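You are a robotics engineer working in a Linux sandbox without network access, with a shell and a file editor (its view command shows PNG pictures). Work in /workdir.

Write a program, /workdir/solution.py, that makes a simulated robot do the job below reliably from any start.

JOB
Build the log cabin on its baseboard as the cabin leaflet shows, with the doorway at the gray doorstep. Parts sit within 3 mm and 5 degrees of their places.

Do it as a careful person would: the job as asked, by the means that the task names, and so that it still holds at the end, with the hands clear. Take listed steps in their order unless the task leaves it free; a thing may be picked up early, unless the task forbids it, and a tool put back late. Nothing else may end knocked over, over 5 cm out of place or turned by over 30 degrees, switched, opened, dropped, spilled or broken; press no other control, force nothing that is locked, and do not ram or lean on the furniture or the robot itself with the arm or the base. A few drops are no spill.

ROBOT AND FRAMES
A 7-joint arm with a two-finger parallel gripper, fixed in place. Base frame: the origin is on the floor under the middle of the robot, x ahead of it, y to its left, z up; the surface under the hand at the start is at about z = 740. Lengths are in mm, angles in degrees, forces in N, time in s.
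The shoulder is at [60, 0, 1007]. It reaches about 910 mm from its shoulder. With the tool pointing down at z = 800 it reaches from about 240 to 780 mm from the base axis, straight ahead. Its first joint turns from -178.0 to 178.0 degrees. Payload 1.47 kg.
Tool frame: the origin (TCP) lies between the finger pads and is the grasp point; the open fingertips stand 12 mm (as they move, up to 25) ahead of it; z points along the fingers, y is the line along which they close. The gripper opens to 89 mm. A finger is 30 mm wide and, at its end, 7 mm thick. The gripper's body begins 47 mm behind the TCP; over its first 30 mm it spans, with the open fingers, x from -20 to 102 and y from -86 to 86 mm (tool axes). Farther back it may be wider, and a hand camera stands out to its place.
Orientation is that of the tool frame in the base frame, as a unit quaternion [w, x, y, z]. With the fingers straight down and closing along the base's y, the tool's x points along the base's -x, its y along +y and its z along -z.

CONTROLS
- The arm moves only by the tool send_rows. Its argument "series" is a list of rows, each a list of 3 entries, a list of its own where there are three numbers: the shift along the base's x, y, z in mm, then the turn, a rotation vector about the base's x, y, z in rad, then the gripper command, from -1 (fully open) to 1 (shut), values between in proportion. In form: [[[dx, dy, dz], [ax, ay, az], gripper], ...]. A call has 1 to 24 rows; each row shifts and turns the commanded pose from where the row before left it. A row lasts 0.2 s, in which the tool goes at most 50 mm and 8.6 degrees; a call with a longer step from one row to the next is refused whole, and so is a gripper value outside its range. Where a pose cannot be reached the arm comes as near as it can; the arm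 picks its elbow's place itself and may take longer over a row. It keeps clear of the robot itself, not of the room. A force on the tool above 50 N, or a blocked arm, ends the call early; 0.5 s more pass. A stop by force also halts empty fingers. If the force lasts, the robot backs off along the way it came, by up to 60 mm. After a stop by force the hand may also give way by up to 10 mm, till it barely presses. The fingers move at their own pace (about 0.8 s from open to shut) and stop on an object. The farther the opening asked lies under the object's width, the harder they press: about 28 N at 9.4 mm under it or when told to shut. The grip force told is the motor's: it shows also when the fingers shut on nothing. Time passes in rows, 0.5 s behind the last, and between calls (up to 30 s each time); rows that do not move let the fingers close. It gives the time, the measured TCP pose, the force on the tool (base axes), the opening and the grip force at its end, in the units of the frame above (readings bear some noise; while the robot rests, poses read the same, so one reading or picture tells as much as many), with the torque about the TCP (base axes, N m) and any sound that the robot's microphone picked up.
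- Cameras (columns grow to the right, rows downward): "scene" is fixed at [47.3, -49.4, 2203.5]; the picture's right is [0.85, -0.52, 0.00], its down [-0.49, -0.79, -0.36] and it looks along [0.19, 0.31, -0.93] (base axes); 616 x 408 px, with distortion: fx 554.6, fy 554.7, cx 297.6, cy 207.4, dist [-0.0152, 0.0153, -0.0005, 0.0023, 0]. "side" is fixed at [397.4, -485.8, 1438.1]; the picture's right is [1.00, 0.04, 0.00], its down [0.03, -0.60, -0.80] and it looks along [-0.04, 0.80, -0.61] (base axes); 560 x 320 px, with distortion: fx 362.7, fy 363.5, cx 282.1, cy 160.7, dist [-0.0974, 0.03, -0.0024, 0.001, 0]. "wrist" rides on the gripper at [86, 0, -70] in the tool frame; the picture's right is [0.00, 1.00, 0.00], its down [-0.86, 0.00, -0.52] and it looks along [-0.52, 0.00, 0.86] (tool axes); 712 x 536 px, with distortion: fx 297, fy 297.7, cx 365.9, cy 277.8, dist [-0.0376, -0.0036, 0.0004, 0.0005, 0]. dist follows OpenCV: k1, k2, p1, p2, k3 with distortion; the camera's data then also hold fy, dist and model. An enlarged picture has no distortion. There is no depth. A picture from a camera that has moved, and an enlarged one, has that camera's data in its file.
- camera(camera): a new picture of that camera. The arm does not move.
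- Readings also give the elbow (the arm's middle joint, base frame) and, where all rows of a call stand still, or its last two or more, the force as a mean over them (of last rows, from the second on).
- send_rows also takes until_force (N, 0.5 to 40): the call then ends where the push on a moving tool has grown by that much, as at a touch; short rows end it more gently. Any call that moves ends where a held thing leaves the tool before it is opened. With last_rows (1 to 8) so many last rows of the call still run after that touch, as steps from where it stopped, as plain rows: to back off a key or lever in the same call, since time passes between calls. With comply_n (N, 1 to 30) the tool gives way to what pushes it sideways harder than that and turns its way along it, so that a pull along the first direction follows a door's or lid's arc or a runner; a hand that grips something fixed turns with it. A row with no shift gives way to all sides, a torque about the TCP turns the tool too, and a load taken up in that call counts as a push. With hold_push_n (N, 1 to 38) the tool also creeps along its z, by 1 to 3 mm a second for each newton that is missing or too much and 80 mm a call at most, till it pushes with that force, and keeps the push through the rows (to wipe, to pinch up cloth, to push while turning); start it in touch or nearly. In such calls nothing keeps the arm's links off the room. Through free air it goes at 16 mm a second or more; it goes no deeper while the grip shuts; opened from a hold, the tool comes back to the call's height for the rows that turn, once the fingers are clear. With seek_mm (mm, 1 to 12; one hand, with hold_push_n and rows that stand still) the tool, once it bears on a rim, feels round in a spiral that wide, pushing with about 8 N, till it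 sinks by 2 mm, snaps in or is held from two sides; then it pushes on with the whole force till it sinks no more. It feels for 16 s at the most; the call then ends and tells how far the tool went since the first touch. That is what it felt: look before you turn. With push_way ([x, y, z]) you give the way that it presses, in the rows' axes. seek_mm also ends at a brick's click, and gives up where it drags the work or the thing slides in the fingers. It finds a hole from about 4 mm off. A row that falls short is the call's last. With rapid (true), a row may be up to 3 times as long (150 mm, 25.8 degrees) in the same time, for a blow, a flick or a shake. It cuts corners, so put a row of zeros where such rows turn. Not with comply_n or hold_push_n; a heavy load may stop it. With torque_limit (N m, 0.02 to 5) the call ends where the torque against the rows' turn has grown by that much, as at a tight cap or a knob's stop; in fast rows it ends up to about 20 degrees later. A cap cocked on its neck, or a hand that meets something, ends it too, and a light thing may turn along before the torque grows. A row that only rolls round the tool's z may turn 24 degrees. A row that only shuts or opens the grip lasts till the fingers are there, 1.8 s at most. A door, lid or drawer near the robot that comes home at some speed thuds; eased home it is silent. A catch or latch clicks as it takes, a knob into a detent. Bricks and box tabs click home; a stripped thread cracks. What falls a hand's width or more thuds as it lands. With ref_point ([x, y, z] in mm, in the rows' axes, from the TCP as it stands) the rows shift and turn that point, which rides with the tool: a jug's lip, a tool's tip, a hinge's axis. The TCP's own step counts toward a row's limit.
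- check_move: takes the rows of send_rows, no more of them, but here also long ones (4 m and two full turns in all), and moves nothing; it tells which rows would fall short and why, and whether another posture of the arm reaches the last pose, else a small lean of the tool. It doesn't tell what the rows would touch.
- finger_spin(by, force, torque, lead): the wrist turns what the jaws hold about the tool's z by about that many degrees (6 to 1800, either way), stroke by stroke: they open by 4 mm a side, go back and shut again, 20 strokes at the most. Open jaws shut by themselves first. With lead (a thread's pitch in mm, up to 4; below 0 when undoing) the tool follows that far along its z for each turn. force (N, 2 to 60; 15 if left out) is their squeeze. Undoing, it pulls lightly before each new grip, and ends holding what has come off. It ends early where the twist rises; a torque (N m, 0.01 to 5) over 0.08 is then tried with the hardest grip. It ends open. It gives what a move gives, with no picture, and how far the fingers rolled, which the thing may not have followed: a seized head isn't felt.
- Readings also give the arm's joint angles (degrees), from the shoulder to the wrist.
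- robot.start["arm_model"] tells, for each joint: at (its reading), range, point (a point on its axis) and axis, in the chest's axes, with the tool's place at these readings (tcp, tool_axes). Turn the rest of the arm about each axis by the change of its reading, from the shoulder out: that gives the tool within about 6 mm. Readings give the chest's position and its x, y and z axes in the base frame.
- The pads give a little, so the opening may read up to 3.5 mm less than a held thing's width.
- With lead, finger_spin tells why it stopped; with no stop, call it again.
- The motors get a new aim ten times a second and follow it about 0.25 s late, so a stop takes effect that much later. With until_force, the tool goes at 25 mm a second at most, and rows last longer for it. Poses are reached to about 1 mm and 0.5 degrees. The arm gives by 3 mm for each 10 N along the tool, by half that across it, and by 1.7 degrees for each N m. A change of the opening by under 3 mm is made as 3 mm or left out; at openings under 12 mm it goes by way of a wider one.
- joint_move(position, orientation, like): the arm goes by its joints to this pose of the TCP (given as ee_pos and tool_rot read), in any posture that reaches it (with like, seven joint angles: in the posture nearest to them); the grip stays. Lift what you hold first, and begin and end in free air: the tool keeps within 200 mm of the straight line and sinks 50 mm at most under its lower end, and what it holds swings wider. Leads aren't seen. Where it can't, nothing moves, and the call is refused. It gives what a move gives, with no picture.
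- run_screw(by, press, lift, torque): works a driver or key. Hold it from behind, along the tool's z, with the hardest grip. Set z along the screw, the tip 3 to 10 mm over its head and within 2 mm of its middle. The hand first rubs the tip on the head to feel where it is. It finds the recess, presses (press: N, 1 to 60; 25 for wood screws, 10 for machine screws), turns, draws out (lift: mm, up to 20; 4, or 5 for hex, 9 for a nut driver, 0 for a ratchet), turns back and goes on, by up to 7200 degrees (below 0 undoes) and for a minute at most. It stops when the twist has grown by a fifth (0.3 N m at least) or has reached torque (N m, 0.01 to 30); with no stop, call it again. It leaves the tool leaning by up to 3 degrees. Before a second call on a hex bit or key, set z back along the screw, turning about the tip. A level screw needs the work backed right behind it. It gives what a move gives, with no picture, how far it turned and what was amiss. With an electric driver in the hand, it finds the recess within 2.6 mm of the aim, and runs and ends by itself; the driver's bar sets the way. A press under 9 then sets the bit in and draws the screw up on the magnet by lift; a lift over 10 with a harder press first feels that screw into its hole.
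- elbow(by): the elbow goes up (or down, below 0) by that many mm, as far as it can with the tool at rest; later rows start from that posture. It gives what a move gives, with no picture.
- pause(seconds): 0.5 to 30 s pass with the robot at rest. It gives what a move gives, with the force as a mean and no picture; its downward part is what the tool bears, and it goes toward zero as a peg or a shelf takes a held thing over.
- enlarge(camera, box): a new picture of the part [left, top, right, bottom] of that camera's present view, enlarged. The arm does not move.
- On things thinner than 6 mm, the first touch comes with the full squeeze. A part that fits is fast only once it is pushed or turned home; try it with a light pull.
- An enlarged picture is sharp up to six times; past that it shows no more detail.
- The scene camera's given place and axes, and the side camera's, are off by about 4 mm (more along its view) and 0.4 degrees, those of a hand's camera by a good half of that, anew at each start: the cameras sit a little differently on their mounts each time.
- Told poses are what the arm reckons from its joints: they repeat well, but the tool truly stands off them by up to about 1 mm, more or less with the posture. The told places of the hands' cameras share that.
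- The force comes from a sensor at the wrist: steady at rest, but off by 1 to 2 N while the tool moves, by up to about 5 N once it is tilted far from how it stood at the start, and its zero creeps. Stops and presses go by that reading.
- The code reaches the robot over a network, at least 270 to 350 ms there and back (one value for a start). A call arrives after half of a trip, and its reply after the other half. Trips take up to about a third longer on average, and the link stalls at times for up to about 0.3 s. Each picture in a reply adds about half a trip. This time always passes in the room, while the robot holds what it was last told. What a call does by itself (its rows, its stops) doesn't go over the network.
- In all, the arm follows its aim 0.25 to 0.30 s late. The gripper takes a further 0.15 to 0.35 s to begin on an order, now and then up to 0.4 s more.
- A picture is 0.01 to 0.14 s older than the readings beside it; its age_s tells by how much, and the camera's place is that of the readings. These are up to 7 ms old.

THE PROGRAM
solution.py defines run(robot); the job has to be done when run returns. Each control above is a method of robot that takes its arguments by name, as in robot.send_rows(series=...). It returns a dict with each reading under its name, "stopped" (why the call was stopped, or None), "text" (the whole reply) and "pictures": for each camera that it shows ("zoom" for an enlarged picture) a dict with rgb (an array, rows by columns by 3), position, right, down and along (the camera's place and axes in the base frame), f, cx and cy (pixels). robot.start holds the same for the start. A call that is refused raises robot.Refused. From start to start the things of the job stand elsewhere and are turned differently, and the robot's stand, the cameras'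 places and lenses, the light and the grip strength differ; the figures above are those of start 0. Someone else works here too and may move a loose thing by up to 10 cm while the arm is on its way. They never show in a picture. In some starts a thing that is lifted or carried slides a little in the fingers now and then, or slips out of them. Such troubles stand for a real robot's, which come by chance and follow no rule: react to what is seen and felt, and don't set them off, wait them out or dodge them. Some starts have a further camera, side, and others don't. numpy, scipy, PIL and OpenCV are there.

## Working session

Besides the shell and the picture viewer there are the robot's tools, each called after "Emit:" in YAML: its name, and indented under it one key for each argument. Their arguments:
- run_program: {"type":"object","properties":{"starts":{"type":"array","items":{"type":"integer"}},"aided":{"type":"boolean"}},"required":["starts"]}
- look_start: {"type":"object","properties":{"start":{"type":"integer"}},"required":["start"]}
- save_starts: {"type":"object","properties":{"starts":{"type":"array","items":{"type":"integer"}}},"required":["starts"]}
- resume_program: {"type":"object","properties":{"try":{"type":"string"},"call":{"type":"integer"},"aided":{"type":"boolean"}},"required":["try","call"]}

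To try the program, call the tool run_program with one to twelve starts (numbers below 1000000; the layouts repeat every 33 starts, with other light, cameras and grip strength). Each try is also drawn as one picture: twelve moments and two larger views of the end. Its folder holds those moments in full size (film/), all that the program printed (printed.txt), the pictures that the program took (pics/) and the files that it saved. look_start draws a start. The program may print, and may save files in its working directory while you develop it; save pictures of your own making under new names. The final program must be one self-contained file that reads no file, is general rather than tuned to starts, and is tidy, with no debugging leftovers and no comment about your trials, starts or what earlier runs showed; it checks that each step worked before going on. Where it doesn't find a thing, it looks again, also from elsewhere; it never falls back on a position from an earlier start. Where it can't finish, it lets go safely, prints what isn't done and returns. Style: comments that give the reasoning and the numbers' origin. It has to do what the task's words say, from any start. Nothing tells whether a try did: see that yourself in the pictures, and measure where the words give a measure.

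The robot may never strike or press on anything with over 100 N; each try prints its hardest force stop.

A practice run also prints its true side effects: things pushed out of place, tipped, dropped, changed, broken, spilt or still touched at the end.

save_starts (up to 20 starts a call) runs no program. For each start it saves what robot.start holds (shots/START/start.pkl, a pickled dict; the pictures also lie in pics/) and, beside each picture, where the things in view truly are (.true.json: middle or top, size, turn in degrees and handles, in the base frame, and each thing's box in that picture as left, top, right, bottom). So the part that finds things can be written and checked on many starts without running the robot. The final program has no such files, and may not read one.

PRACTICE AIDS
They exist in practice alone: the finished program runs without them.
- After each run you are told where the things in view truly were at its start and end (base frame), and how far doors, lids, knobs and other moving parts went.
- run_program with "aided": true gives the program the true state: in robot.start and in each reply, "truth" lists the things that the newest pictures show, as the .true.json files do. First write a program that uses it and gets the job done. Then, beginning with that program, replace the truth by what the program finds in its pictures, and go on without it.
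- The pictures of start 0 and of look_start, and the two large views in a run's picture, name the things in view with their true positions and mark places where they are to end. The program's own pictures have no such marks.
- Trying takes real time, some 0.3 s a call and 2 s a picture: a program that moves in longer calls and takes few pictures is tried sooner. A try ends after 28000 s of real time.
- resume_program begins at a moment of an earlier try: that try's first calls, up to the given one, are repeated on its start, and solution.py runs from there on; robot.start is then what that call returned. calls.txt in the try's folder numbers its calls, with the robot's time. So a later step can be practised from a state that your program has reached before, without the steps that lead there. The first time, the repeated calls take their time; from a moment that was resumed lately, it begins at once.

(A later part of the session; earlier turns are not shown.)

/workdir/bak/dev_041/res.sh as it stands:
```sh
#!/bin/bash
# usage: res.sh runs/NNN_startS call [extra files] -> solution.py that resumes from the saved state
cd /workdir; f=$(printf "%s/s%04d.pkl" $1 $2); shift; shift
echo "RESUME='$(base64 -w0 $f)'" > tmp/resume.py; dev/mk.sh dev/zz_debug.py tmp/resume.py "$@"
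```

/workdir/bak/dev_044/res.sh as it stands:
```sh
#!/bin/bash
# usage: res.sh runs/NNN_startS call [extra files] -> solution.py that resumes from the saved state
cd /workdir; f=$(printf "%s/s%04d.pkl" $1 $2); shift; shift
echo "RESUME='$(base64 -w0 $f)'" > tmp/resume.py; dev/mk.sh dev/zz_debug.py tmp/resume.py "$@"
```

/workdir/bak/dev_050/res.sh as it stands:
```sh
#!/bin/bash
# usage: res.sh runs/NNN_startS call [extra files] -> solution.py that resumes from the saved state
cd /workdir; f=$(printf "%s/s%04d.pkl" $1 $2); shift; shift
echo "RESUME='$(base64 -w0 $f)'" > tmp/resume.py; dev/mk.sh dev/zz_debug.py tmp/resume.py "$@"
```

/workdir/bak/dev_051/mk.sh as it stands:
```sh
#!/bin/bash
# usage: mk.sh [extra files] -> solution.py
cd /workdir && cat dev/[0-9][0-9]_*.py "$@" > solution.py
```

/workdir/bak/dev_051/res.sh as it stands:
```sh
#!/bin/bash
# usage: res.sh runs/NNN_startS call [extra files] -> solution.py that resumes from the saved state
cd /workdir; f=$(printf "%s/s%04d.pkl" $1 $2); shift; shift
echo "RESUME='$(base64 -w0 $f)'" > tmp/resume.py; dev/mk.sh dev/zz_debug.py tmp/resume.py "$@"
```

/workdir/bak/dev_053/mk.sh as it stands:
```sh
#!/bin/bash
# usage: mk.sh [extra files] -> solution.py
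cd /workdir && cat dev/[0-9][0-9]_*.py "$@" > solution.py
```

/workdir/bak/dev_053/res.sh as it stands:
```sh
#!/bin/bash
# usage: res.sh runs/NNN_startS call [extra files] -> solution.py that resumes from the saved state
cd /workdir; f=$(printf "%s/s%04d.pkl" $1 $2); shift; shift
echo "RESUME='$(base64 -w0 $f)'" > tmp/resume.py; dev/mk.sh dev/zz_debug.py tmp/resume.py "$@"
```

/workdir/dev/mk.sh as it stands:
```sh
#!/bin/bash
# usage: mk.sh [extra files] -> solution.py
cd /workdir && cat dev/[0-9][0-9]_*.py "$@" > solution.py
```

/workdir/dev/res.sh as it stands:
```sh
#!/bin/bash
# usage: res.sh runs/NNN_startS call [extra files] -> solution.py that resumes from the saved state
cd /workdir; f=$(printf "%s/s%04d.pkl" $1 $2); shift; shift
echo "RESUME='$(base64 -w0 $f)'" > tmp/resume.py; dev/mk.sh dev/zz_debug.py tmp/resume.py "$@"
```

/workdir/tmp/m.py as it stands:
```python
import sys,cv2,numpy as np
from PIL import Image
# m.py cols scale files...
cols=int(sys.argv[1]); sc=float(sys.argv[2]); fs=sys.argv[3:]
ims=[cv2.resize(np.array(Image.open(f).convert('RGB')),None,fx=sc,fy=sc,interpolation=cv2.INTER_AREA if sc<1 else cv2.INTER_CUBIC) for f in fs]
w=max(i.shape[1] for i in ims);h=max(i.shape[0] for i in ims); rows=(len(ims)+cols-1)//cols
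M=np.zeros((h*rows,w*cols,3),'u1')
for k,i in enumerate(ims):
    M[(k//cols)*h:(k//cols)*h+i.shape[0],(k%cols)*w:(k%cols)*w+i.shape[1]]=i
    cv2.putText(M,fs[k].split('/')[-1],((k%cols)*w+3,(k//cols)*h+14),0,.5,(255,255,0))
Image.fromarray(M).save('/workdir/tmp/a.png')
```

```bash
cd /workdir; ls runs/055_start126/s09* runs/055_start126/s10*; grep -n "^99[3-7] " runs/055_start126/calls.txt; dev/res.sh runs/055_start126 995
```

```text
runs/055_start126/s0926.pkl
runs/055_start126/s0995.pkl
runs/055_start126/s1020.pkl
runs/055_start126/s1048.pkl
runs/055_start126/s1057.pkl
993:993 1779.9 s elbow
994:994 1781.3 s pause
995:995 1781.8 s enlarge
996:996 1794.0 s send_rows
997:997 1795.4 s pause
```

Emit:
resume_program:
  try: "runs/055_start126"
  call: 995

```text
start 126: the program ran to its end; ended at 2071 s after 145 calls; force stops 0; side effects: none; picture: runs/056_start126/film.png
truly, at the start (base frame, mm): cabin baseboard middle [382.0, 472.0, 755.0], turned -38.0 degrees; end wall log middle [-23.0, 610.0, 759.0], turned -45.0 degrees; end wall log middle [80.0, 507.0, 759.0], turned -45.0 degrees; doorway log middle [215.0, 574.0, 759.0], turned 152.0 degrees; doorway log middle [283.0, 658.0, 759.0], turned 45.0 degrees; long wall log middle [95.0, 682.0, 759.0], turned -45.0 degrees; end wall log middle [8.0, 642.0, 759.0], turned -45.0 degrees; end wall log middle [142.0, 500.0, 759.0], turned 134.0 degrees; doorway log middle [514.0, -3.0, 747.0], turned 128.0 degrees; doorway log middle [627.0, 95.0, 759.0], turned -120.0 degrees; long wall log middle [127.0, 714.0, 759.0], turned -45.0 degrees; end wall log middle [40.0, 674.0, 759.0], turned -45.0 degrees; end wall log middle [144.0, 571.0, 759.0], turned -45.0 degrees; long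 wall log middle [159.0, 746.0, 759.0], turned -45.0 degrees; long wall log middle [191.0, 778.0, 759.0], turned -45.0 degrees; cabin gable middle [579.0, 317.0, 775.0], turned -41.0 degrees
truly, at the end (base frame, mm): cabin baseboard middle [382.0, 472.0, 755.0], turned -38.0 degrees; end wall log middle [447.0, 432.0, 790.0], turned -128.0 degrees; end wall log middle [447.0, 432.0, 771.0], turned -128.0 degrees; doorway log middle [409.0, 413.0, 780.0], turned 142.0 degrees; doorway log middle [318.0, 483.0, 800.0], turned -38.0 degrees; long wall log middle [410.0, 508.0, 780.0], turned 142.0 degrees; end wall log middle [326.0, 524.0, 809.0], turned -127.0 degrees; end wall log middle [326.0, 524.0, 771.0], turned 52.0 degrees; doorway log middle [409.0, 414.0, 800.0], turned 142.0 degrees; doorway log middle [318.0, 483.0, 780.0], turned -37.0 degrees; long wall log middle [410.0, 508.0, 800.0], turned 142.0 degrees; end wall log middle [447.0, 432.0, 809.0], turned -127.0 degrees; end wall log middle [326.0, 524.0, 790.0], turned -128.0 degrees; long wall log middle [410.0, 508.0, 819.0], turned 142.0 degrees; long wall log middle [363.0, 448.0, 819.0], turned -38.0 degrees; cabin gable middle [327.0, 525.0, 845.0], turned 52.0 degrees
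With 2 parts to go: there is no free way for the hand.
```

```bash
cd /workdir; cut -c1-200 runs/056_start126/log.txt; d=runs/056_start126; python3 tmp/m.py 3 0.55 $(ls $d/pics/*_zoom.png | sort -t/ -k4 -n | sed -n '1,2p;4,5p') $(ls $d/pics/*_zoom.png | sort -t/ -k4 -n | tail -2)
```

```text
995 fetch upper front roof slat
1002  examine slat [360.4 490.9 833.4] yaw -23.2 pitch -39.3 roll 32.9 m 0.54
1012  pick slat [360.2 441.9 848.3] yaw -37.5 pitch 0.1 roll 31.4 m 0.76 hold [-12.   0.  23.] lean 31 open 52.6 -> 32.9
1020  put slat [279.4 380.9 743.5] yaw -44.9 pitch 0.1 roll 0.2 m 0.76
1020 fetch lower front roof slat
1027  examine slat [367.6 479.5 821.5] yaw -20.3 pitch -32.0 roll -155.7 m 0.60
1036  pick slat [371.9 477.8 821.5] yaw -20.0 pitch -32.0 roll -155.7 m 0.43 hold [-45.9   0.   83.3] lean 23 open 44.6 -> 33.6
TROUBLE With 2 parts to go: there is no free way for the hand.
1048  put slat [490.  196.7 755. ] yaw 45.3 pitch -0.1 roll -179.8 m 0.43
1048 fetch lower front roof slat
1056  examine slat [278.5 381.3 743.5] yaw 135.2 pitch -0.0 roll 0.0 m 0.79
1066  pick slat [279.3 381.  743.5] yaw 135.4 pitch -0.0 roll 0.0 m 0.77 hold [-12.   0.  23.] lean 0 open 44.6 -> 32.9
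1070  line_up dhold [1.22, 0.27, 0.11, -0.01, -0.47, 0.07] m 0.76 dbase [-0.49, -0.04, 0.02] m 0.68
   h 0.7 False
1082 == lower front roof slat off 0.36 [ 0.6  0.3 -0.9  1.4 -0.   0. ] m 0.79 t 1976
1082 fetch upper front roof slat
1089  examine slat [486.8 193.6 752.5] yaw 45.1 pitch -0.0 roll 0.0 m 0.80
1098  pick slat [487.3 193.8 752.5] yaw 44.7 pitch -0.0 roll 0.0 m 0.74 hold [-12.   0.  23.] lean 0 open 44.6 -> 32.9
1101  line_up dhold [0.4, 0.16, -0.25, -0.0, 0.2, 0.12] m 0.73 dbase [-0.3, -0.0, -0.03] m 0.75
   h -0.2 False
1114 == upper front roof slat off 0.47 [ 0.7  1.1 -0.6  1.7 -0.   0.1] m 0.73 t 2033
1114 fetch nothing
1120 == lower back roof slat off 0.77 [ 1.3 -1.7  0.8  1.4 -0.1  0.1] m 0.62 t 2042
1127 == upper back roof slat off 0.41 [ 0.  -0.6 -0.5  2.  -0.4  0.5] m 0.66 t 2051
1133 == lower front roof slat off 0.36 [ 0.6  0.8 -0.4  1.4 -0.   0. ] m 0.81 t 2060
1139 == upper front roof slat off 0.55 [ 0.8  1.4 -0.3  1.9 -0.1  0.2] m 0.72 t 2069
undone []
END
```

View /workdir/tmp/a.png

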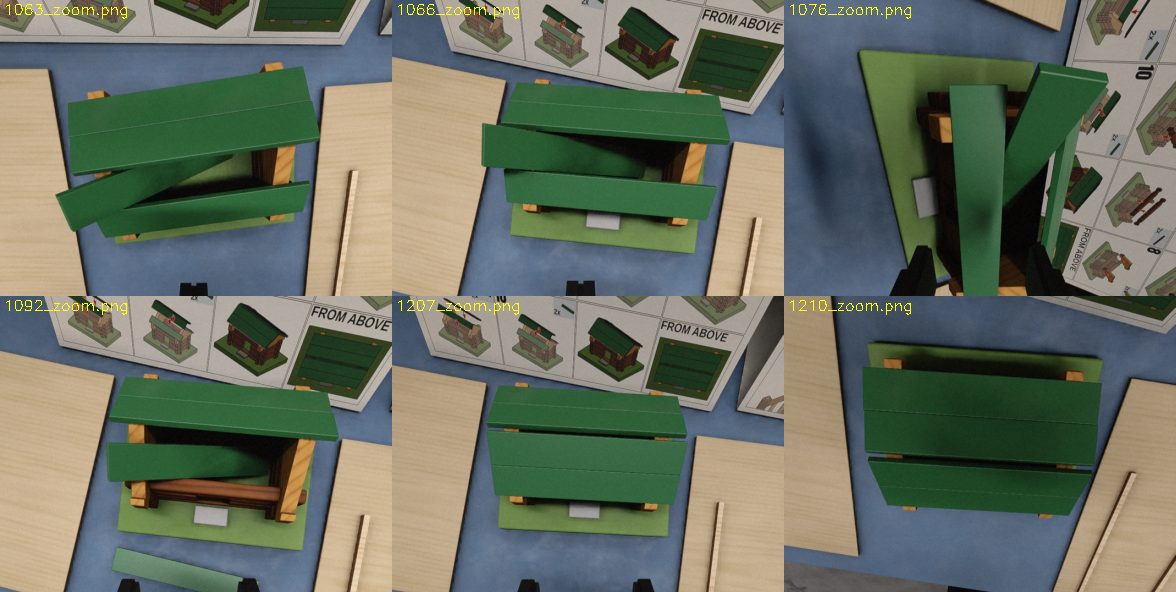

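```bash
cd /workdir; cp -r dev bak/dev_057; dev/mk.sh dev/zz_debug.py
```

```text
(no output)
```

Emit:
run_program:
  starts: [136,137,138,139,140,141,142,143,144,145,146,147]

```text
start 136: the program ran to its end; ended at 1520 s after 882 calls; force stops 0; side effects: none; picture: runs/057_start136/film.png
truly, at the start (base frame, mm): cabin baseboard middle [473.0, -29.0, 755.0], turned -89.0 degrees; end wall log middle [309.0, 331.0, 759.0], turned -88.0 degrees; end wall log middle [314.0, 185.0, 759.0], turned -88.0 degrees; doorway log middle [465.0, 153.0, 759.0], turned 2.0 degrees; doorway log middle [565.0, 156.0, 759.0], turned 2.0 degrees; long wall log middle [447.0, 379.0, 759.0], turned -87.0 degrees; end wall log middle [354.0, 332.0, 759.0], turned -88.0 degrees; end wall log middle [346.0, 188.0, 759.0], turned 94.0 degrees; doorway log middle [390.0, -458.0, 759.0], turned -130.0 degrees; doorway log middle [525.0, -458.0, 759.0], turned -134.0 degrees; long wall log middle [490.0, 304.0, 759.0], turned -88.0 degrees; end wall log middle [414.0, 370.0, 759.0], turned -83.0 degrees; end wall log middle [404.0, 188.0, 759.0], turned -88.0 degrees; long wall log middle [535.0, 305.0, 759.0], turned -88.0 degrees; long wall log middle [580.0, 306.0, 759.0], turned -88.0 degrees; cabin gable middle [550.0, -278.0, 775.0], turned -93.0 degrees
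truly, at the end (base frame, mm): cabin baseboard middle [520.0, -44.0, 755.0], turned -89.0 degrees; end wall log middle [530.0, -120.0, 790.0], turned -179.0 degrees; end wall log middle [528.0, 32.0, 771.0], turned -179.0 degrees; doorway log middle [489.0, 12.0, 780.0], turned -90.0 degrees; doorway log middle [491.0, -102.0, 780.0], turned 90.0 degrees; long wall log middle [566.0, -44.0, 800.0], turned 91.0 degrees; end wall log middle [528.0, 31.0, 809.0], turned -179.0 degrees; end wall log middle [530.0, -121.0, 771.0], turned 1.0 degrees; doorway log middle [489.0, 12.0, 800.0], turned -89.0 degrees; doorway log middle [491.0, -102.0, 800.0], turned 90.0 degrees; long wall log middle [566.0, -44.0, 780.0], turned 91.0 degrees; end wall log middle [529.0, -121.0, 809.0], turned -179.0 degrees; end wall log middle [527.0, 31.0, 790.0], turned -179.0 degrees; long wall log middle [566.0, -44.0, 819.0], turned 91.0 degrees; long wall log middle [490.0, -45.0, 819.0], turned 91.0 degrees; cabin gable middle [527.0, 32.0, 845.0], turned 1.0 degrees
With 20 parts to go: the fingers didn't meet the baseboard.
With 12 parts to go: the doorway log has slid in the fingers.
The cabin is built; each part was seen in its seat.

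start 137: the program ran to its end; ended at 1421 s after 787 calls; force stops 0; side effects: none; picture: runs/057_start137/film.png
truly, at the start (base frame, mm): cabin baseboard middle [389.0, 404.0, 755.0], turned -49.0 degrees; end wall log middle [-27.0, 523.0, 759.0], turned -43.0 degrees; end wall log middle [61.0, 418.0, 759.0], turned -71.0 degrees; doorway log middle [218.0, 496.0, 759.0], turned -80.0 degrees; doorway log middle [277.0, 584.0, 759.0], turned 47.0 degrees; long wall log middle [89.0, 600.0, 759.0], turned -43.0 degrees; end wall log middle [3.0, 556.0, 759.0], turned -43.0 degrees; end wall log middle [111.0, 458.0, 759.0], turned -43.0 degrees; doorway log middle [488.0, -24.0, 750.0], turned 141.0 degrees; doorway log middle [585.0, 15.0, 759.0], turned -80.0 degrees; long wall log middle [119.0, 634.0, 759.0], turned -43.0 degrees; end wall log middle [34.0, 590.0, 759.0], turned -43.0 degrees; end wall log middle [141.0, 491.0, 759.0], turned -43.0 degrees; long wall log middle [149.0, 667.0, 759.0], turned -43.0 degrees; long wall log middle [180.0, 700.0, 759.0], turned -43.0 degrees; cabin gable middle [587.0, 255.0, 775.0], turned -45.0 degrees
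truly, at the end (base frame, mm): cabin baseboard middle [389.0, 404.0, 755.0], turned -49.0 degrees; end wall log middle [444.0, 352.0, 790.0], turned -139.0 degrees; end wall log middle [345.0, 466.0, 771.0], turned -138.0 degrees; doorway log middle [404.0, 341.0, 780.0], turned 131.0 degrees; doorway log middle [403.0, 341.0, 800.0], turned 131.0 degrees; long wall log middle [423.0, 434.0, 780.0], turned 131.0 degrees; end wall log middle [345.0, 467.0, 809.0], turned -139.0 degrees; end wall log middle [445.0, 352.0, 771.0], turned -139.0 degrees; doorway log middle [328.0, 427.0, 780.0], turned -48.0 degrees; doorway log middle [328.0, 427.0, 800.0], turned -49.0 degrees; long wall log middle [423.0, 434.0, 800.0], turned 131.0 degrees; end wall log middle [445.0, 352.0, 809.0], turned -139.0 degrees; end wall log middle [345.0, 466.0, 790.0], turned -138.0 degrees; long wall log middle [423.0, 434.0, 819.0], turned 131.0 degrees; long wall log middle [366.0, 384.0, 819.0], turned 131.0 degrees; cabin gable middle [344.0, 466.0, 845.0], turned 41.0 degrees
With 18 parts to go: the long log isn't where it was seen.
The cabin is built; each part was seen in its seat.

start 138: the program ran to its end; ended at 3199 s after 1880 calls; force stops 0; side effects: none; picture: runs/057_start138/film.png
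truly, at the start (base frame, mm): cabin baseboard middle [446.0, 372.0, 755.0], turned -46.0 degrees; end wall log middle [2.0, 563.0, 759.0], turned -21.0 degrees; end wall log middle [166.0, 426.0, 759.0], turned -43.0 degrees; doorway log middle [341.0, 512.0, 759.0], turned -147.0 degrees; doorway log middle [364.0, 583.0, 759.0], turned 47.0 degrees; long wall log middle [175.0, 602.0, 759.0], turned -43.0 degrees; end wall log middle [90.0, 559.0, 759.0], turned -43.0 degrees; end wall log middle [197.0, 459.0, 759.0], turned -43.0 degrees; doorway log middle [699.0, 26.0, 759.0], turned -111.0 degrees; doorway log middle [803.0, 101.0, 759.0], turned -178.0 degrees; long wall log middle [206.0, 635.0, 759.0], turned -43.0 degrees; end wall log middle [121.0, 592.0, 759.0], turned -43.0 degrees; end wall log middle [227.0, 492.0, 759.0], turned -43.0 degrees; long wall log middle [237.0, 668.0, 759.0], turned -43.0 degrees; long wall log middle [268.0, 701.0, 759.0], turned -43.0 degrees; cabin gable middle [669.0, 240.0, 775.0], turned -48.0 degrees
truly, at the end (base frame, mm): cabin baseboard middle [446.0, 372.0, 755.0], turned -46.0 degrees; end wall log middle [399.0, 432.0, 809.0], turned -136.0 degrees; end wall log middle [399.0, 432.0, 771.0], turned -136.0 degrees; doorway log middle [385.0, 392.0, 780.0], turned -45.0 degrees; doorway log middle [386.0, 392.0, 800.0], turned -45.0 degrees; long wall log middle [480.0, 403.0, 780.0], turned 134.0 degrees; end wall log middle [505.0, 322.0, 790.0], turned -136.0 degrees; end wall log middle [505.0, 323.0, 771.0], turned -136.0 degrees; doorway log middle [465.0, 309.0, 780.0], turned 134.0 degrees; doorway log middle [465.0, 310.0, 800.0], turned 134.0 degrees; long wall log middle [479.0, 404.0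, 800.0], turned 134.0 degrees; end wall log middle [505.0, 322.0, 809.0], turned -136.0 degrees; end wall log middle [399.0, 432.0, 790.0], turned -136.0 degrees; long wall log middle [479.0, 403.0, 819.0], turned 134.0 degrees; long wall log middle [425.0, 351.0, 819.0], turned 134.0 degrees; cabin gable middle [399.0, 431.0, 845.0], turned 44.0 degrees
With 15 parts to go: stopped in row 5: the held thing left the tool; the commanded pose is now the measured one.
With 12 parts to go: stopped in row 5: the held thing left the tool; the commanded pose is now the measured one.
With 8 parts to go: stopped in row 4: the held thing left the tool; the commanded pose is now the measured one.
With 4 parts to go: stopped in row 11: the held thing left the tool; the commanded pose is now the measured one.
With 4 parts to go: the roof slat isn't where it was seen.
With 4 parts to go: the roof slat isn't where it was seen.
With 1 parts to go: stopped in row 17: the held thing left the tool; the commanded pose is now the measured one.
With 1 parts to go: stopped in row 8: the force on the tool changed by as much as was asked; the commanded pose now lies on the row's line, as far along as the tool got.
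With 1 parts to go: stopped in row 8: the force on the tool changed by as much as was asked; the commanded pose now lies on the row's line, as far along as the tool got.
With 1 parts to go: stopped in row 8: the force on the tool changed by as much as was asked; the commanded pose now lies on the row's line, as far along as the tool got.
With 1 parts to go: stopped in row 8: the force on the tool changed by as much as was asked; the commanded pose now lies on the row's line, as far along as the tool got.
With 1 parts to go: stopped in row 8: the force on the tool changed by as much as was asked; the commanded pose now lies on the row's line, as far along as the tool got.
With 1 parts to go: the roof slat isn't where it was seen.
Not done: the upper front roof slat isn't in.

start 139: the program ran to its end; ended at 1907 s after 1088 calls; force stops 0; side effects: none; picture: runs/057_start139/film.png
truly, at the start (base frame, mm): cabin baseboard middle [399.0, -50.0, 755.0], turned -101.0 degrees; end wall log middle [269.0, 334.0, 759.0], turned -88.0 degrees; end wall log middle [274.0, 188.0, 759.0], turned -88.0 degrees; doorway log middle [425.0, 156.0, 759.0], turned 2.0 degrees; doorway log middle [525.0, 159.0, 759.0], turned 2.0 degrees; long wall log middle [405.0, 306.0, 759.0], turned -88.0 degrees; end wall log middle [314.0, 400.0, 759.0], turned -86.0 degrees; end wall log middle [313.0, 197.0, 759.0], turned -84.0 degrees; doorway log middle [235.0, -482.0, 755.0], turned 132.0 degrees; doorway log middle [381.0, -471.0, 759.0], turned 35.0 degrees; long wall log middle [450.0, 307.0, 759.0], turned -88.0 degrees; end wall log middle [359.0, 337.0, 759.0], turned -88.0 degrees; end wall log middle [364.0, 191.0, 759.0], turned -88.0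 degrees; long wall log middle [495.0, 308.0, 759.0], turned -88.0 degrees; long wall log middle [548.0, 398.0, 759.0], turned 76.0 degrees; cabin gable middle [492.0, -302.0, 775.0], turned -85.0 degrees
truly, at the end (base frame, mm): cabin baseboard middle [398.0, -50.0, 755.0], turned -101.0 degrees; end wall log middle [392.0, -126.0, 790.0], turned 170.0 degrees; end wall log middle [420.0, 23.0, 771.0], turned 169.0 degrees; doorway log middle [380.0, 11.0, 780.0], turned -100.0 degrees; doorway log middle [358.0, -101.0, 780.0], turned 80.0 degrees; long wall log middle [368.0, -45.0, 819.0], turned 80.0 degrees; end wall log middle [420.0, 23.0, 809.0], turned 169.0 degrees; end wall log middle [392.0, -126.0, 771.0], turned 169.0 degrees; doorway log middle [378.0, 12.0, 800.0], turned -100.0 degrees; doorway log middle [358.0, -101.0, 800.0], turned 80.0 degrees; long wall log middle [443.0, -59.0, 780.0], turned 79.0 degrees; end wall log middle [392.0, -127.0, 809.0], turned -11.0 degrees; end wall log middle [420.0, 23.0, 790.0], turned 170.0 degrees; long wall log middle [443.0, -58.0, 800.0], turned 80.0 degrees; long wall log middle [443.0, -59.0, 819.0], turned -100.0 degrees; cabin gable middle [420.0, 22.0, 845.0], turned -11.0 degrees
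With 18 parts to go: stopped in row 4: the held thing left the tool; the commanded pose is now the measured one.
With 14 parts to go: stopped in row 6: the held thing left the tool; the commanded pose is now the measured one.
With 10 parts to go: the fingers shut to 0 mm on the end log.
With 7 parts to go: stopped in row 5: the held thing left the tool; the commanded pose is now the measured one.
With 1 parts to go: stopped in row 20: the held thing left the tool; the commanded pose is now the measured one.
The cabin is built; each part was seen in its seat.

start 140: the program ran to its end; ended at 1358 s after 749 calls; force stops 0; side effects: none; picture: runs/057_start140/film.png
truly, at the start (base frame, mm): cabin baseboard middle [318.0, 417.0, 755.0], turned -45.0 degrees; end wall log middle [-83.0, 587.0, 759.0], turned -47.0 degrees; end wall log middle [56.0, 463.0, 759.0], turned -45.0 degrees; doorway log middle [188.0, 544.0, 759.0], turned 45.0 degrees; doorway log middle [258.0, 615.0, 759.0], turned 45.0 degrees; long wall log middle [71.0, 639.0, 759.0], turned -45.0 degrees; end wall log middle [-16.0, 598.0, 759.0], turned -45.0 degrees; end wall log middle [88.0, 495.0, 759.0], turned -45.0 degrees; doorway log middle [524.0, 40.0, 759.0], turned 49.0 degrees; doorway log middle [591.0, 115.0, 759.0], turned 49.0 degrees; long wall log middle [103.0, 671.0, 759.0], turned -45.0 degrees; end wall log middle [16.0, 630.0, 759.0], turned -45.0 degrees; end wall log middle [119.0, 527.0, 759.0], turned -45.0 degrees; long wall log middle [134.0, 703.0, 759.0], turned -45.0 degrees; long wall log middle [166.0, 735.0, 759.0], turned -45.0 degrees; cabin gable middle [534.0, 292.0, 775.0], turned -41.0 degrees
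truly, at the end (base frame, mm): cabin baseboard middle [318.0, 417.0, 755.0], turned -45.0 degrees; end wall log middle [270.0, 476.0, 809.0], turned -135.0 degrees; end wall log middle [270.0, 477.0, 771.0], turned -135.0 degrees; doorway log middle [257.0, 436.0, 800.0], turned -45.0 degrees; doorway log middle [338.0, 356.0, 800.0], turned 135.0 degrees; long wall log middle [350.0, 450.0, 780.0], turned 135.0 degrees; end wall log middle [377.0, 369.0, 790.0], turned -135.0 degrees; end wall log middle [377.0, 370.0, 771.0], turned -135.0 degrees; doorway log middle [257.0, 437.0, 780.0], turned -45.0 degrees; doorway log middle [337.0, 355.0, 780.0], turned 135.0 degrees; long wall log middle [351.0, 450.0, 800.0], turned 135.0 degrees; end wall log middle [378.0, 369.0, 809.0], turned -135.0 degrees; end wall log middle [270.0, 477.0, 790.0], turned -135.0 degrees; long wall log middle [350.0, 449.0, 819.0], turned 135.0 degrees; long wall log middle [296.0, 396.0, 819.0], turned 135.0 degrees; cabin gable middle [270.0, 476.0, 845.0], turned 45.0 degrees
The cabin is built; each part was seen in its seat.

start 141: the program ran to its end; ended at 7229 s after 3325 calls; force stops 0; side effects: none; picture: runs/057_start141/film.png
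truly, at the start (base frame, mm): cabin baseboard middle [506.0, 106.0, 755.0], turned -94.0 degrees; end wall log middle [293.0, 548.0, 759.0], turned -131.0 degrees; end wall log middle [315.0, 352.0, 759.0], turned -90.0 degrees; doorway log middle [507.0, 296.0, 759.0], turned 91.0 degrees; doorway log middle [561.0, 261.0, 747.0], turned 167.0 degrees; long wall log middle [450.0, 465.0, 759.0], turned -90.0 degrees; end wall log middle [360.0, 498.0, 759.0], turned -90.0 degrees; end wall log middle [360.0, 352.0, 759.0], turned -90.0 degrees; doorway log middle [301.0, -335.0, 759.0], turned 60.0 degrees; doorway log middle [390.0, -338.0, 759.0], turned -161.0 degrees; long wall log middle [495.0, 465.0, 759.0], turned -90.0 degrees; end wall log middle [405.0, 498.0, 759.0], turned -90.0 degrees; end wall log middle [405.0, 352.0, 759.0], turned -90.0 degrees; long wall log middle [540.0, 465.0, 759.0], turned -90.0 degrees; long wall log middle [585.0, 465.0, 759.0], turned -90.0 degrees; cabin gable middle [530.0, -140.0, 775.0], turned -87.0 degrees
truly, at the end (base frame, mm): cabin baseboard middle [506.0, 106.0, 755.0], turned -94.0 degrees; end wall log middle [595.0, 241.0, 747.0], turned 146.0 degrees; end wall log middle [518.0, 181.0, 771.0], turned 176.0 degrees; doorway log middle [294.0, 169.0, 747.0], turned -137.0 degrees; doorway log middle [551.0, 74.0, 817.0], turned 91.0 degrees; long wall log middle [546.0, 104.0, 784.0], turned 86.0 degrees; end wall log middle [565.0, 49.0, 789.0], turned 172.0 degrees; end wall log middle [508.0, 29.0, 771.0], turned 176.0 degrees; doorway log middle [480.0, 165.0, 781.0], turned -92.0 degrees; doorway log middle [471.0, 50.0, 781.0], turned 88.0 degrees; long wall log middle [603.0, 121.0, 761.0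], turned 87.0 degrees; end wall log middle [584.0, 53.0, 805.0], turned 163.0 degrees; end wall log middle [515.0, 162.0, 784.0], turned 109.0 degrees; long wall log middle [391.0, 359.0, 759.0], turned -180.0 degrees; long wall log middle [587.0, 176.0, 773.0], turned 103.0 degrees; cabin gable middle [627.0, 81.0, 762.0], turned 103.0 degrees
s to go: the right gable of course 7 isn't to be seen in its seat.
With 6 parts to go: the arm fell short.
With 6 parts to go: the back long log of course 6 isn't to be seen in its seat.
With 7 parts to go: stopped in row 4: the force on the tool changed by as much as was asked; the commanded pose now lies on the row's line, as far along as the tool got.
With 7 parts to go: stopped in row 7: the force on the tool changed by as much as was asked; the commanded pose now lies on the row's line, as far along as the tool got.
With 7 parts to go: the long log isn't where it was seen.
With 7 parts to go: stopped in row 7: the force on the tool changed by as much as was asked; the commanded pose now lies on the row's line, as far along as the tool got.
With 7 parts to go: stopped in row 8: the force on the tool changed by as much as was asked; the commanded pose now lies on the row's line, as far along as the tool got.
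With 7 parts to go: stopped in row 5: the force on the tool changed by as much as was asked; the commanded pose now lies on the row's line, as far along as the tool got.
With 7 parts to go: stopped in row 8: the force on the tool changed by as much as was asked; the commanded pose now lies on the row's line, as far along as the tool got.
With 7 parts to go: stopped in row 5: the held thing left the tool; the commanded pose is now the measured one.
With 7 parts to go: the front long log of course 6 isn't to be seen in its seat.
With 8 parts to go: the gable can't be gripped.
With 8 parts to go: the long log isn't where it was seen.
With 8 parts to go: the end log isn't where it was seen.
With 9 parts to go: the long log isn't where it was seen.
With 9 parts to go: the long log can't be gripped.
With 9 parts to go: the long log can't be gripped.
With 9 parts to go: the long log can't be gripped.
With 9 parts to go: the long log can't be gripped.
With 9 parts to go: the long log isn't where it was seen.
With 9 parts to go: the long log isn't where it was seen.
With 9 parts to go: the long log can't be gripped.
With 9 parts to go: the long log can't be gripped.
With 9 parts to go: the long log can't be gripped.
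Not done: the right end log of course 5 isn't in; the back long log of course 6 isn't in; the front long log of course 6 isn't in; the left gable of course 7 isn't in; the right gable of course 7 isn't in; the lower back roof slat isn't in; the lower front roof slat isn't in; the upper back roof slat isn't in; the upper front roof slat isn't in.

start 142: the program ran to its end; ended at 3822 s after 2162 calls; force stops 0; side effects: none; picture: runs/057_start142/film.png
truly, at the start (base frame, mm): cabin baseboard middle [500.0, 122.0, 755.0], turned -85.0 degrees; end wall log middle [314.0, 550.0, 759.0], turned -94.0 degrees; end wall log middle [316.0, 346.0, 759.0], turned -91.0 degrees; doorway log middle [466.0, 307.0, 759.0], turned -1.0 degrees; doorway log middle [566.0, 305.0, 759.0], turned -1.0 degrees; long wall log middle [453.0, 457.0, 759.0], turned -91.0 degrees; end wall log middle [365.0, 532.0, 759.0], turned 75.0 degrees; end wall log middle [361.0, 345.0, 759.0], turned -91.0 degrees; doorway log middle [374.0, -322.0, 759.0], turned 9.0 degrees; doorway log middle [569.0, -310.0, 759.0], turned 93.0 degrees; long wall log middle [498.0, 456.0, 759.0], turned -91.0 degrees; end wall log middle [408.0, 490.0, 759.0], turned -91.0 degrees; end wall log middle [406.0, 345.0, 759.0], turned -91.0 degrees; long wall log middle [543.0, 456.0, 759.0], turned -91.0 degrees; long wall log middle [588.0, 455.0, 759.0], turned -91.0 degrees; cabin gable middle [532.0, -137.0, 775.0], turned -85.0 degrees
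truly, at the end (base frame, mm): cabin baseboard middle [504.0, 115.0, 755.0], turned -89.0 degrees; end wall log middle [510.0, 193.0, 810.0], turned -177.0 degrees; end wall log middle [510.0, 192.0, 771.0], turned -178.0 degrees; doorway log middle [476.0, 58.0, 780.0], turned 92.0 degrees; doorway log middle [473.0, 172.0, 800.0], turned -88.0 degrees; long wall log middle [551.0, 117.0, 780.0], turned 91.0 degrees; end wall log middle [516.0, 41.0, 810.0], turned 3.0 degrees; end wall log middle [514.0, 40.0, 771.0], turned -178.0 degrees; doorway log middle [472.0, 173.0, 780.0], turned -89.0 degrees; doorway log middle [477.0, 58.0, 800.0], turned 93.0 degrees; long wall log middle [551.0, 119.0, 800.0], turned 92.0 degrees; end wall log middle [515.0, 41.0, 790.0], turned -178.0 degrees; end wall log middle [510.0, 193.0, 790.0], turned -178.0 degrees; long wall log middle [551.0, 120.0, 819.0], turned 93.0 degrees; long wall log middle [475.0, 115.0, 819.0], turned 93.0 degrees; cabin gable middle [333.0, 441.0, 775.0], turned -90.0 degrees
With 3 parts to go: stopped in row 16: the held thing left the tool; the commanded pose is now the measured one.
With 2 parts to go: the upper back roof slat isn't to be seen in its seat.
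With 2 parts to go: stopped in row 7: the force on the tool changed by as much as was asked; the commanded pose now lies on the row's line, as far along as the tool got.
With 2 parts to go: the roof slat isn't where it was seen.
With 2 parts to go: the lower back roof slat isn't to be seen in its seat.
With 3 parts to go: the lower front roof slat isn't to be seen in its seat.
With 4 parts to go: the roof slat isn't where it was seen.
With 4 parts to go: the left gable of course 7 isn't to be seen in its seat.
With 5 parts to go: the left gable of course 7 doesn't go in.
With 5 parts to go: the gable has slid in the fingers.
With 5 parts to go: the left gable of course 7 doesn't go in.
With 5 parts to go: the gable has slid in the fingers.
With 5 parts to go: the left gable of course 7 doesn't go in.
With 5 parts to go: the left gable of course 7 doesn't go in.
With 5 parts to go: the left gable of course 7 doesn't go in.
With 5 parts to go: the left gable of course 7 doesn't go in.
With 5 parts to go: the left gable of course 7 doesn't go in.
With 5 parts to go: the left gable of course 7 doesn't go in.
Not done: the left gable of course 7 isn't in; the lower back roof slat isn't in; the lower front roof slat isn't in; the upper back roof slat isn't in; the upper front roof slat isn't in.

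start 143: the program ran to its end; ended at 1388 s after 802 calls; force stops 0; side effects: none; picture: runs/057_start143/film.png
truly, at the start (base frame, mm): cabin baseboard middle [444.0, 115.0, 755.0], turned -87.0 degrees; end wall log middle [253.0, 485.0, 759.0], turned 83.0 degrees; end wall log middle [265.0, 352.0, 759.0], turned -90.0 degrees; doorway log middle [467.0, 263.0, 750.0], turned -2.0 degrees; doorway log middle [515.0, 315.0, 759.0], turned 0.0 degrees; long wall log middle [400.0, 465.0, 759.0], turned -90.0 degrees; end wall log middle [310.0, 498.0, 759.0], turned -90.0 degrees; end wall log middle [310.0, 352.0, 759.0], turned -90.0 degrees; doorway log middle [220.0, -342.0, 747.0], turned 118.0 degrees; doorway log middle [364.0, -334.0, 750.0], turned 2.0 degrees; long wall log middle [445.0, 465.0, 759.0], turned -90.0 degrees; end wall log middle [355.0, 498.0, 759.0], turned -90.0 degrees; end wall log middle [355.0, 352.0, 759.0], turned -90.0 degrees; long wall log middle [490.0, 465.0, 759.0], turned -90.0 degrees; long wall log middle [553.0, 536.0, 759.0], turned -69.0 degrees; cabin gable middle [491.0, -129.0, 775.0], turned -90.0 degrees
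truly, at the end (base frame, mm): cabin baseboard middle [444.0, 115.0, 755.0], turned -87.0 degrees; end wall log middle [455.0, 40.0, 790.0], turned 3.0 degrees; end wall log middle [449.0, 191.0, 771.0], turned -177.0 degrees; doorway log middle [417.0, 56.0, 780.0], turned 93.0 degrees; doorway log middle [411.0, 171.0, 800.0], turned -87.0 degrees; long wall log middle [490.0, 118.0, 780.0], turned 93.0 degrees; end wall log middle [448.0, 191.0, 809.0], turned -177.0 degrees; end wall log middle [456.0, 39.0, 771.0], turned -177.0 degrees; doorway log middle [417.0, 56.0, 800.0], turned 93.0 degrees; doorway log middle [411.0, 170.0, 780.0], turned -88.0 degrees; long wall log middle [489.0, 117.0, 800.0], turned 93.0 degrees; end wall log middle [455.0, 39.0, 809.0], turned -177.0 degrees; end wall log middle [448.0, 191.0, 790.0], turned -177.0 degrees; long wall log middle [490.0, 117.0, 819.0], turned 93.0 degrees; long wall log middle [414.0, 113.0, 819.0], turned 93.0 degrees; cabin gable middle [449.0, 191.0, 845.0], turned 3.0 degrees
With 11 parts to go: stopped in row 9: the force on the tool changed by as much as was asked; the commanded pose now lies on the row's line, as far along as the tool got.
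The cabin is built; each part was seen in its seat.

start 144: the program ran to its end; ended at 1356 s after 781 calls; force stops 0; side effects: none; picture: runs/057_start144/film.png
truly, at the start (base frame, mm): cabin baseboard middle [319.0, 373.0, 755.0], turned -43.0 degrees; end wall log middle [-76.0, 558.0, 759.0], turned 135.0 degrees; end wall log middle [80.0, 436.0, 759.0], turned -45.0 degrees; doorway log middle [212.0, 516.0, 759.0], turned 45.0 degrees; doorway log middle [313.0, 585.0, 759.0], turned 172.0 degrees; long wall log middle [95.0, 612.0, 759.0], turned -45.0 degrees; end wall log middle [8.0, 571.0, 759.0], turned -45.0 degrees; end wall log middle [112.0, 468.0, 759.0], turned -45.0 degrees; doorway log middle [601.0, 46.0, 759.0], turned 125.0 degrees; doorway log middle [637.0, 112.0, 759.0], turned -158.0 degrees; long wall log middle [127.0, 643.0, 759.0], turned -45.0 degrees; end wall log middle [12.0, 630.0, 759.0], turned 127.0 degrees; end wall log middle [144.0, 500.0, 759.0], turned -45.0 degrees; long wall log middle [159.0, 675.0, 759.0], turned -45.0 degrees; long wall log middle [191.0, 707.0, 759.0], turned -45.0 degrees; cabin gable middle [677.0, 271.0, 766.0], turned 135.0 degrees
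truly, at the end (base frame, mm): cabin baseboard middle [319.0, 373.0, 755.0], turned -43.0 degrees; end wall log middle [269.0, 431.0, 809.0], turned 47.0 degrees; end wall log middle [269.0, 431.0, 771.0], turned -133.0 degrees; doorway log middle [256.0, 391.0, 780.0], turned -43.0 degrees; doorway log middle [339.0, 312.0, 800.0], turned 136.0 degrees; long wall log middle [350.0, 406.0, 780.0], turned 137.0 degrees; end wall log middle [379.0, 327.0, 790.0], turned -134.0 degrees; end wall log middle [379.0, 327.0, 771.0], turned -134.0 degrees; doorway log middle [340.0, 312.0, 780.0], turned 136.0 degrees; doorway log middle [256.0, 390.0, 800.0], turned -44.0 degrees; long wall log middle [350.0, 407.0, 800.0], turned 137.0 degrees; end wall log middle [379.0, 327.0, 809.0], turned 47.0 degrees; end wall log middle [269.0, 431.0, 790.0], turned -133.0 degrees; long wall log middle [350.0, 406.0, 819.0], turned 137.0 degrees; long wall log middle [298.0, 351.0, 819.0], turned 137.0 degrees; cabin gable middle [379.0, 327.0, 845.0], turned -134.0 degrees
With 8 parts to go: the long log has slid in the fingers.
The cabin is built; each part was seen in its seat.

start 145: the program ran to its end; ended at 1435 s after 851 calls; force stops 0; side effects: none; picture: runs/057_start145/film.png
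truly, at the start (base frame, mm): cabin baseboard middle [337.0, 376.0, 755.0], turned -41.0 degrees; end wall log middle [-48.0, 498.0, 747.0], turned -48.0 degrees; end wall log middle [80.0, 436.0, 759.0], turned -45.0 degrees; doorway log middle [212.0, 516.0, 759.0], turned 45.0 degrees; doorway log middle [283.0, 587.0, 759.0], turned 45.0 degrees; long wall log middle [95.0, 612.0, 759.0], turned -45.0 degrees; end wall log middle [8.0, 571.0, 759.0], turned -45.0 degrees; end wall log middle [101.0, 484.0, 759.0], turned 144.0 degrees; doorway log middle [568.0, -67.0, 747.0], turned 6.0 degrees; doorway log middle [633.0, 74.0, 759.0], turned 45.0 degrees; long wall log middle [127.0, 643.0, 759.0], turned -45.0 degrees; end wall log middle [40.0, 603.0, 759.0], turned -45.0 degrees; end wall log middle [144.0, 500.0, 759.0], turned -45.0 degrees; long wall log middle [159.0, 675.0, 759.0], turned -45.0 degrees; long wall log middle [191.0, 707.0, 759.0], turned -45.0 degrees; cabin gable middle [610.0, 268.0, 775.0], turned 146.0 degrees
truly, at the end (base frame, mm): cabin baseboard middle [337.0, 376.0, 755.0], turned -41.0 degrees; end wall log middle [399.0, 333.0, 809.0], turned -131.0 degrees; end wall log middle [285.0, 433.0, 771.0], turned -131.0 degrees; doorway log middle [274.0, 391.0, 780.0], turned -41.0 degrees; doorway log middle [274.0, 391.0, 800.0], turned -41.0 degrees; long wall log middle [367.0, 411.0, 780.0], turned 139.0 degrees; end wall log middle [399.0, 333.0, 790.0], turned -131.0 degrees; end wall log middle [400.0, 333.0, 771.0], turned 49.0 degrees; doorway log middle [361.0, 316.0, 800.0], turned 139.0 degrees; doorway log middle [361.0, 316.0, 780.0], turned 139.0 degrees; long wall log middle [367.0, 411.0, 800.0], turned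 139.0 degrees; end wall log middle [285.0, 432.0, 809.0], turned -131.0 degrees; end wall log middle [284.0, 432.0, 790.0], turned -131.0 degrees; long wall log middle [367.0, 411.0, 819.0], turned 139.0 degrees; long wall log middle [317.0, 353.0, 819.0], turned 139.0 degrees; cabin gable middle [285.0, 432.0, 845.0], turned -131.0 degrees
With 9 parts to go: the fingers shut to 0 mm on the end log.
The cabin is built; each part was seen in its seat.

start 146: the program ran to its end; ended at 1415 s after 835 calls; force stops 0; side effects: none; picture: runs/057_start146/film.png
truly, at the start (base frame, mm): cabin baseboard middle [419.0, 456.0, 755.0], turned -41.0 degrees; end wall log middle [49.0, 606.0, 759.0], turned -45.0 degrees; end wall log middle [153.0, 503.0, 759.0], turned -45.0 degrees; doorway log middle [290.0, 593.0, 759.0], turned -102.0 degrees; doorway log middle [355.0, 654.0, 759.0], turned 45.0 degrees; long wall log middle [168.0, 679.0, 759.0], turned -45.0 degrees; end wall log middle [81.0, 638.0, 759.0], turned -45.0 degrees; end wall log middle [185.0, 535.0, 759.0], turned -45.0 degrees; doorway log middle [667.0, 89.0, 759.0], turned -176.0 degrees; doorway log middle [732.0, 210.0, 759.0], turned -115.0 degrees; long wall log middle [200.0, 710.0, 759.0], turned -45.0 degrees; end wall log middle [113.0, 670.0, 759.0], turned -45.0 degrees; end wall log middle [206.0, 583.0, 759.0], turned 136.0 degrees; long wall log middle [231.0, 742.0, 759.0], turned -45.0 degrees; long wall log middle [263.0, 774.0, 759.0], turned -45.0 degrees; cabin gable middle [630.0, 325.0, 775.0], turned -43.0 degrees
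truly, at the end (base frame, mm): cabin baseboard middle [419.0, 456.0, 755.0], turned -41.0 degrees; end wall log middle [482.0, 411.0, 790.0], turned -131.0 degrees; end wall log middle [368.0, 512.0, 771.0], turned -131.0 degrees; doorway log middle [443.0, 394.0, 780.0], turned 139.0 degrees; doorway log middle [443.0, 395.0, 800.0], turned 139.0 degrees; long wall log middle [449.0, 490.0, 780.0], turned 139.0 degrees; end wall log middle [368.0, 511.0, 809.0], turned -131.0 degrees; end wall log middle [482.0, 412.0, 771.0], turned -131.0 degrees; doorway log middle [357.0, 470.0, 780.0], turned -41.0 degrees; doorway log middle [356.0, 471.0, 800.0], turned -41.0 degrees; long wall log middle [450.0, 490.0, 800.0], turned 138.0 degrees; end wall log middle [482.0, 411.0, 809.0], turned -131.0 degrees; end wall log middle [368.0, 512.0, 790.0], turned 49.0 degrees; long wall log middle [450.0, 490.0, 819.0], turned 139.0 degrees; long wall log middle [400.0, 433.0, 819.0], turned 139.0 degrees; cabin gable middle [368.0, 511.0, 845.0], turned 49.0 degrees
With 7 parts to go: stopped in row 5: the held thing left the tool; the commanded pose is now the measured one.
The cabin is built; each part was seen in its seat.

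start 147: the program ran to its end; ended at 4506 s after 2453 calls; force stops 0; side effects: cabin slat on the floor; picture: runs/057_start147/film.png
truly, at the start (base frame, mm): cabin baseboard middle [349.0, 463.0, 755.0], turned -49.0 degrees; end wall log middle [-62.0, 659.0, 759.0], turned 143.0 degrees; end wall log middle [82.0, 506.0, 759.0], turned -46.0 degrees; doorway log middle [215.0, 585.0, 759.0], turned 44.0 degrees; doorway log middle [286.0, 655.0, 759.0], turned 44.0 degrees; long wall log middle [99.0, 682.0, 759.0], turned -46.0 degrees; end wall log middle [12.0, 642.0, 759.0], turned -46.0 degrees; end wall log middle [114.0, 538.0, 759.0], turned -46.0 degrees; doorway log middle [599.0, 48.0, 750.0], turned 46.0 degrees; doorway log middle [705.0, 156.0, 755.0], turned -166.0 degrees; long wall log middle [131.0, 713.0, 759.0], turned -46.0 degrees; end wall log middle [44.0, 674.0, 759.0], turned -46.0 degrees; end wall log middle [146.0, 569.0, 759.0], turned -46.0 degrees; long wall log middle [163.0, 745.0, 759.0], turned -46.0 degrees; long wall log middle [196.0, 776.0, 759.0], turned -46.0 degrees; cabin gable middle [586.0, 331.0, 775.0], turned -47.0 degrees
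truly, at the end (base frame, mm): cabin baseboard middle [349.0, 463.0, 755.0], turned -49.0 degrees; end wall log middle [304.0, 526.0, 809.0], turned 42.0 degrees; end wall log middle [305.0, 526.0, 771.0], turned -138.0 degrees; doorway log middle [289.0, 487.0, 780.0], turned -48.0 degrees; doorway log middle [364.0, 401.0, 780.0], turned 131.0 degrees; long wall log middle [384.0, 494.0, 780.0], turned 131.0 degrees; end wall log middle [405.0, 412.0, 790.0], turned -139.0 degrees; end wall log middle [405.0, 412.0, 771.0], turned -138.0 degrees; doorway log middle [364.0, 401.0, 800.0], turned 131.0 degrees; doorway log middle [289.0, 487.0, 800.0], turned -49.0 degrees; long wall log middle [383.0, 494.0, 800.0], turned 131.0 degrees; end wall log middle [405.0, 412.0, 809.0], turned -139.0 degrees; end wall log middle [305.0, 526.0, 790.0], turned -138.0 degrees; long wall log middle [383.0, 494.0, 819.0], turned 131.0 degrees; long wall log middle [326.0, 443.0, 819.0], turned 131.0 degrees; cabin gable middle [304.0, 526.0, 845.0], turned 41.0 degrees
With 17 parts to go: stopped in row 10: the held thing left the tool; the commanded pose is now the measured one.
With 17 parts to go: the doorway log isn't where it was seen.
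With 17 parts to go: stopped in row 11: the held thing left the tool; the commanded pose is now the measured one.
With 13 parts to go: stopped in row 9: the held thing left the tool; the commanded pose is now the measured one.
With 11 parts to go: stopped in row 9: the force on the tool changed by as much as was asked; the commanded pose now lies on the row's line, as far along as the tool got.
With 3 parts to go: stopped in row 1: the held thing left the tool; the commanded pose is now the measured one.
With 1 parts to go: no roof slat is to be seen.
With 1 parts to go: the roof slat can't be gripped.
With 2 parts to go: the roof slat isn't where it was seen.
With 2 parts to go: the roof slat can't be gripped.
With 2 parts to go: the roof slat can't be gripped.
With 2 parts to go: stopped in row 9: the force on the tool changed by as much as was asked; the commanded pose now lies on the row's line, as far along as the tool got.
With 2 parts to go: stopped in row 9: the force on the tool changed by as much as was asked; the commanded pose now lies on the row's line, as far along as the tool got.
With 2 parts to go: stopped in row 9: the force on the tool changed by as much as was asked; the commanded pose now lies on the row's line, as far along as the tool got.
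With 2 parts to go: stopped in row 9: the force on the tool changed by as much as was asked; the commanded pose now lies on the row's line, as far along as the tool got.
With 2 parts to go: the roof slat can't be gripped.
With 2 parts to go: stopped in row 9: the force on the tool changed by as much as was asked; the commanded pose now lies on the row's line, as far along as the tool got.
With 2 parts to go: stopped in row 9: the force on the tool changed by as much as was asked; the commanded pose now lies on the row's line, as far along as the tool got.
Not done: the lower front roof slat isn't in; the upper front roof slat isn't in.
```

```bash
cd /workdir; f=runs/057_start141/log.txt; grep -n "TROUBLE\|SLIP" $f | head -14 | cut -c1-170; n=$(grep -n "TROUBLE" $f | head -1 | cut -d: -f1); echo $n
```

```text
120:   SLIP at [526.2  41.4 957.2] t 1310.3 since grip 6.3 opening 0.0
121:TROUBLE With 2 parts to go: stopped in row 10: the held thing left the tool; the commanded pose is now the measured one.
132:TROUBLE With 2 parts to go: the roof slat isn't where it was seen.
149:TROUBLE With 2 parts to go: stopped in row 5: the force on the tool changed by as much as was asked; the commanded pose now lies on the row's line, as far along as th
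156:TROUBLE With 2 parts to go: the baseboard isn't where it was seen.
164:TROUBLE With 2 parts to go: the lower back roof slat isn't to be seen in its seat.
171:TROUBLE With 3 parts to go: the lower front roof slat isn't to be seen in its seat.
187:TROUBLE With 4 parts to go: the left gable of course 7 isn't to be seen in its seat.
191:TROUBLE With 5 parts to go: the right gable of course 7 isn't to be seen in its seat.
199:TROUBLE With 6 parts to go: the arm fell short.
206:TROUBLE With 6 parts to go: the back long log of course 6 isn't to be seen in its seat.
211:TROUBLE With 7 parts to go: stopped in row 4: the force on the tool changed by as much as was asked; the commanded pose now lies on the row's line, as far along as th
216:TROUBLE With 7 parts to go: stopped in row 7: the force on the tool changed by as much as was asked; the commanded pose now lies on the row's line, as far along as th
224:TROUBLE With 7 parts to go: the long log isn't where it was seen.
121
```

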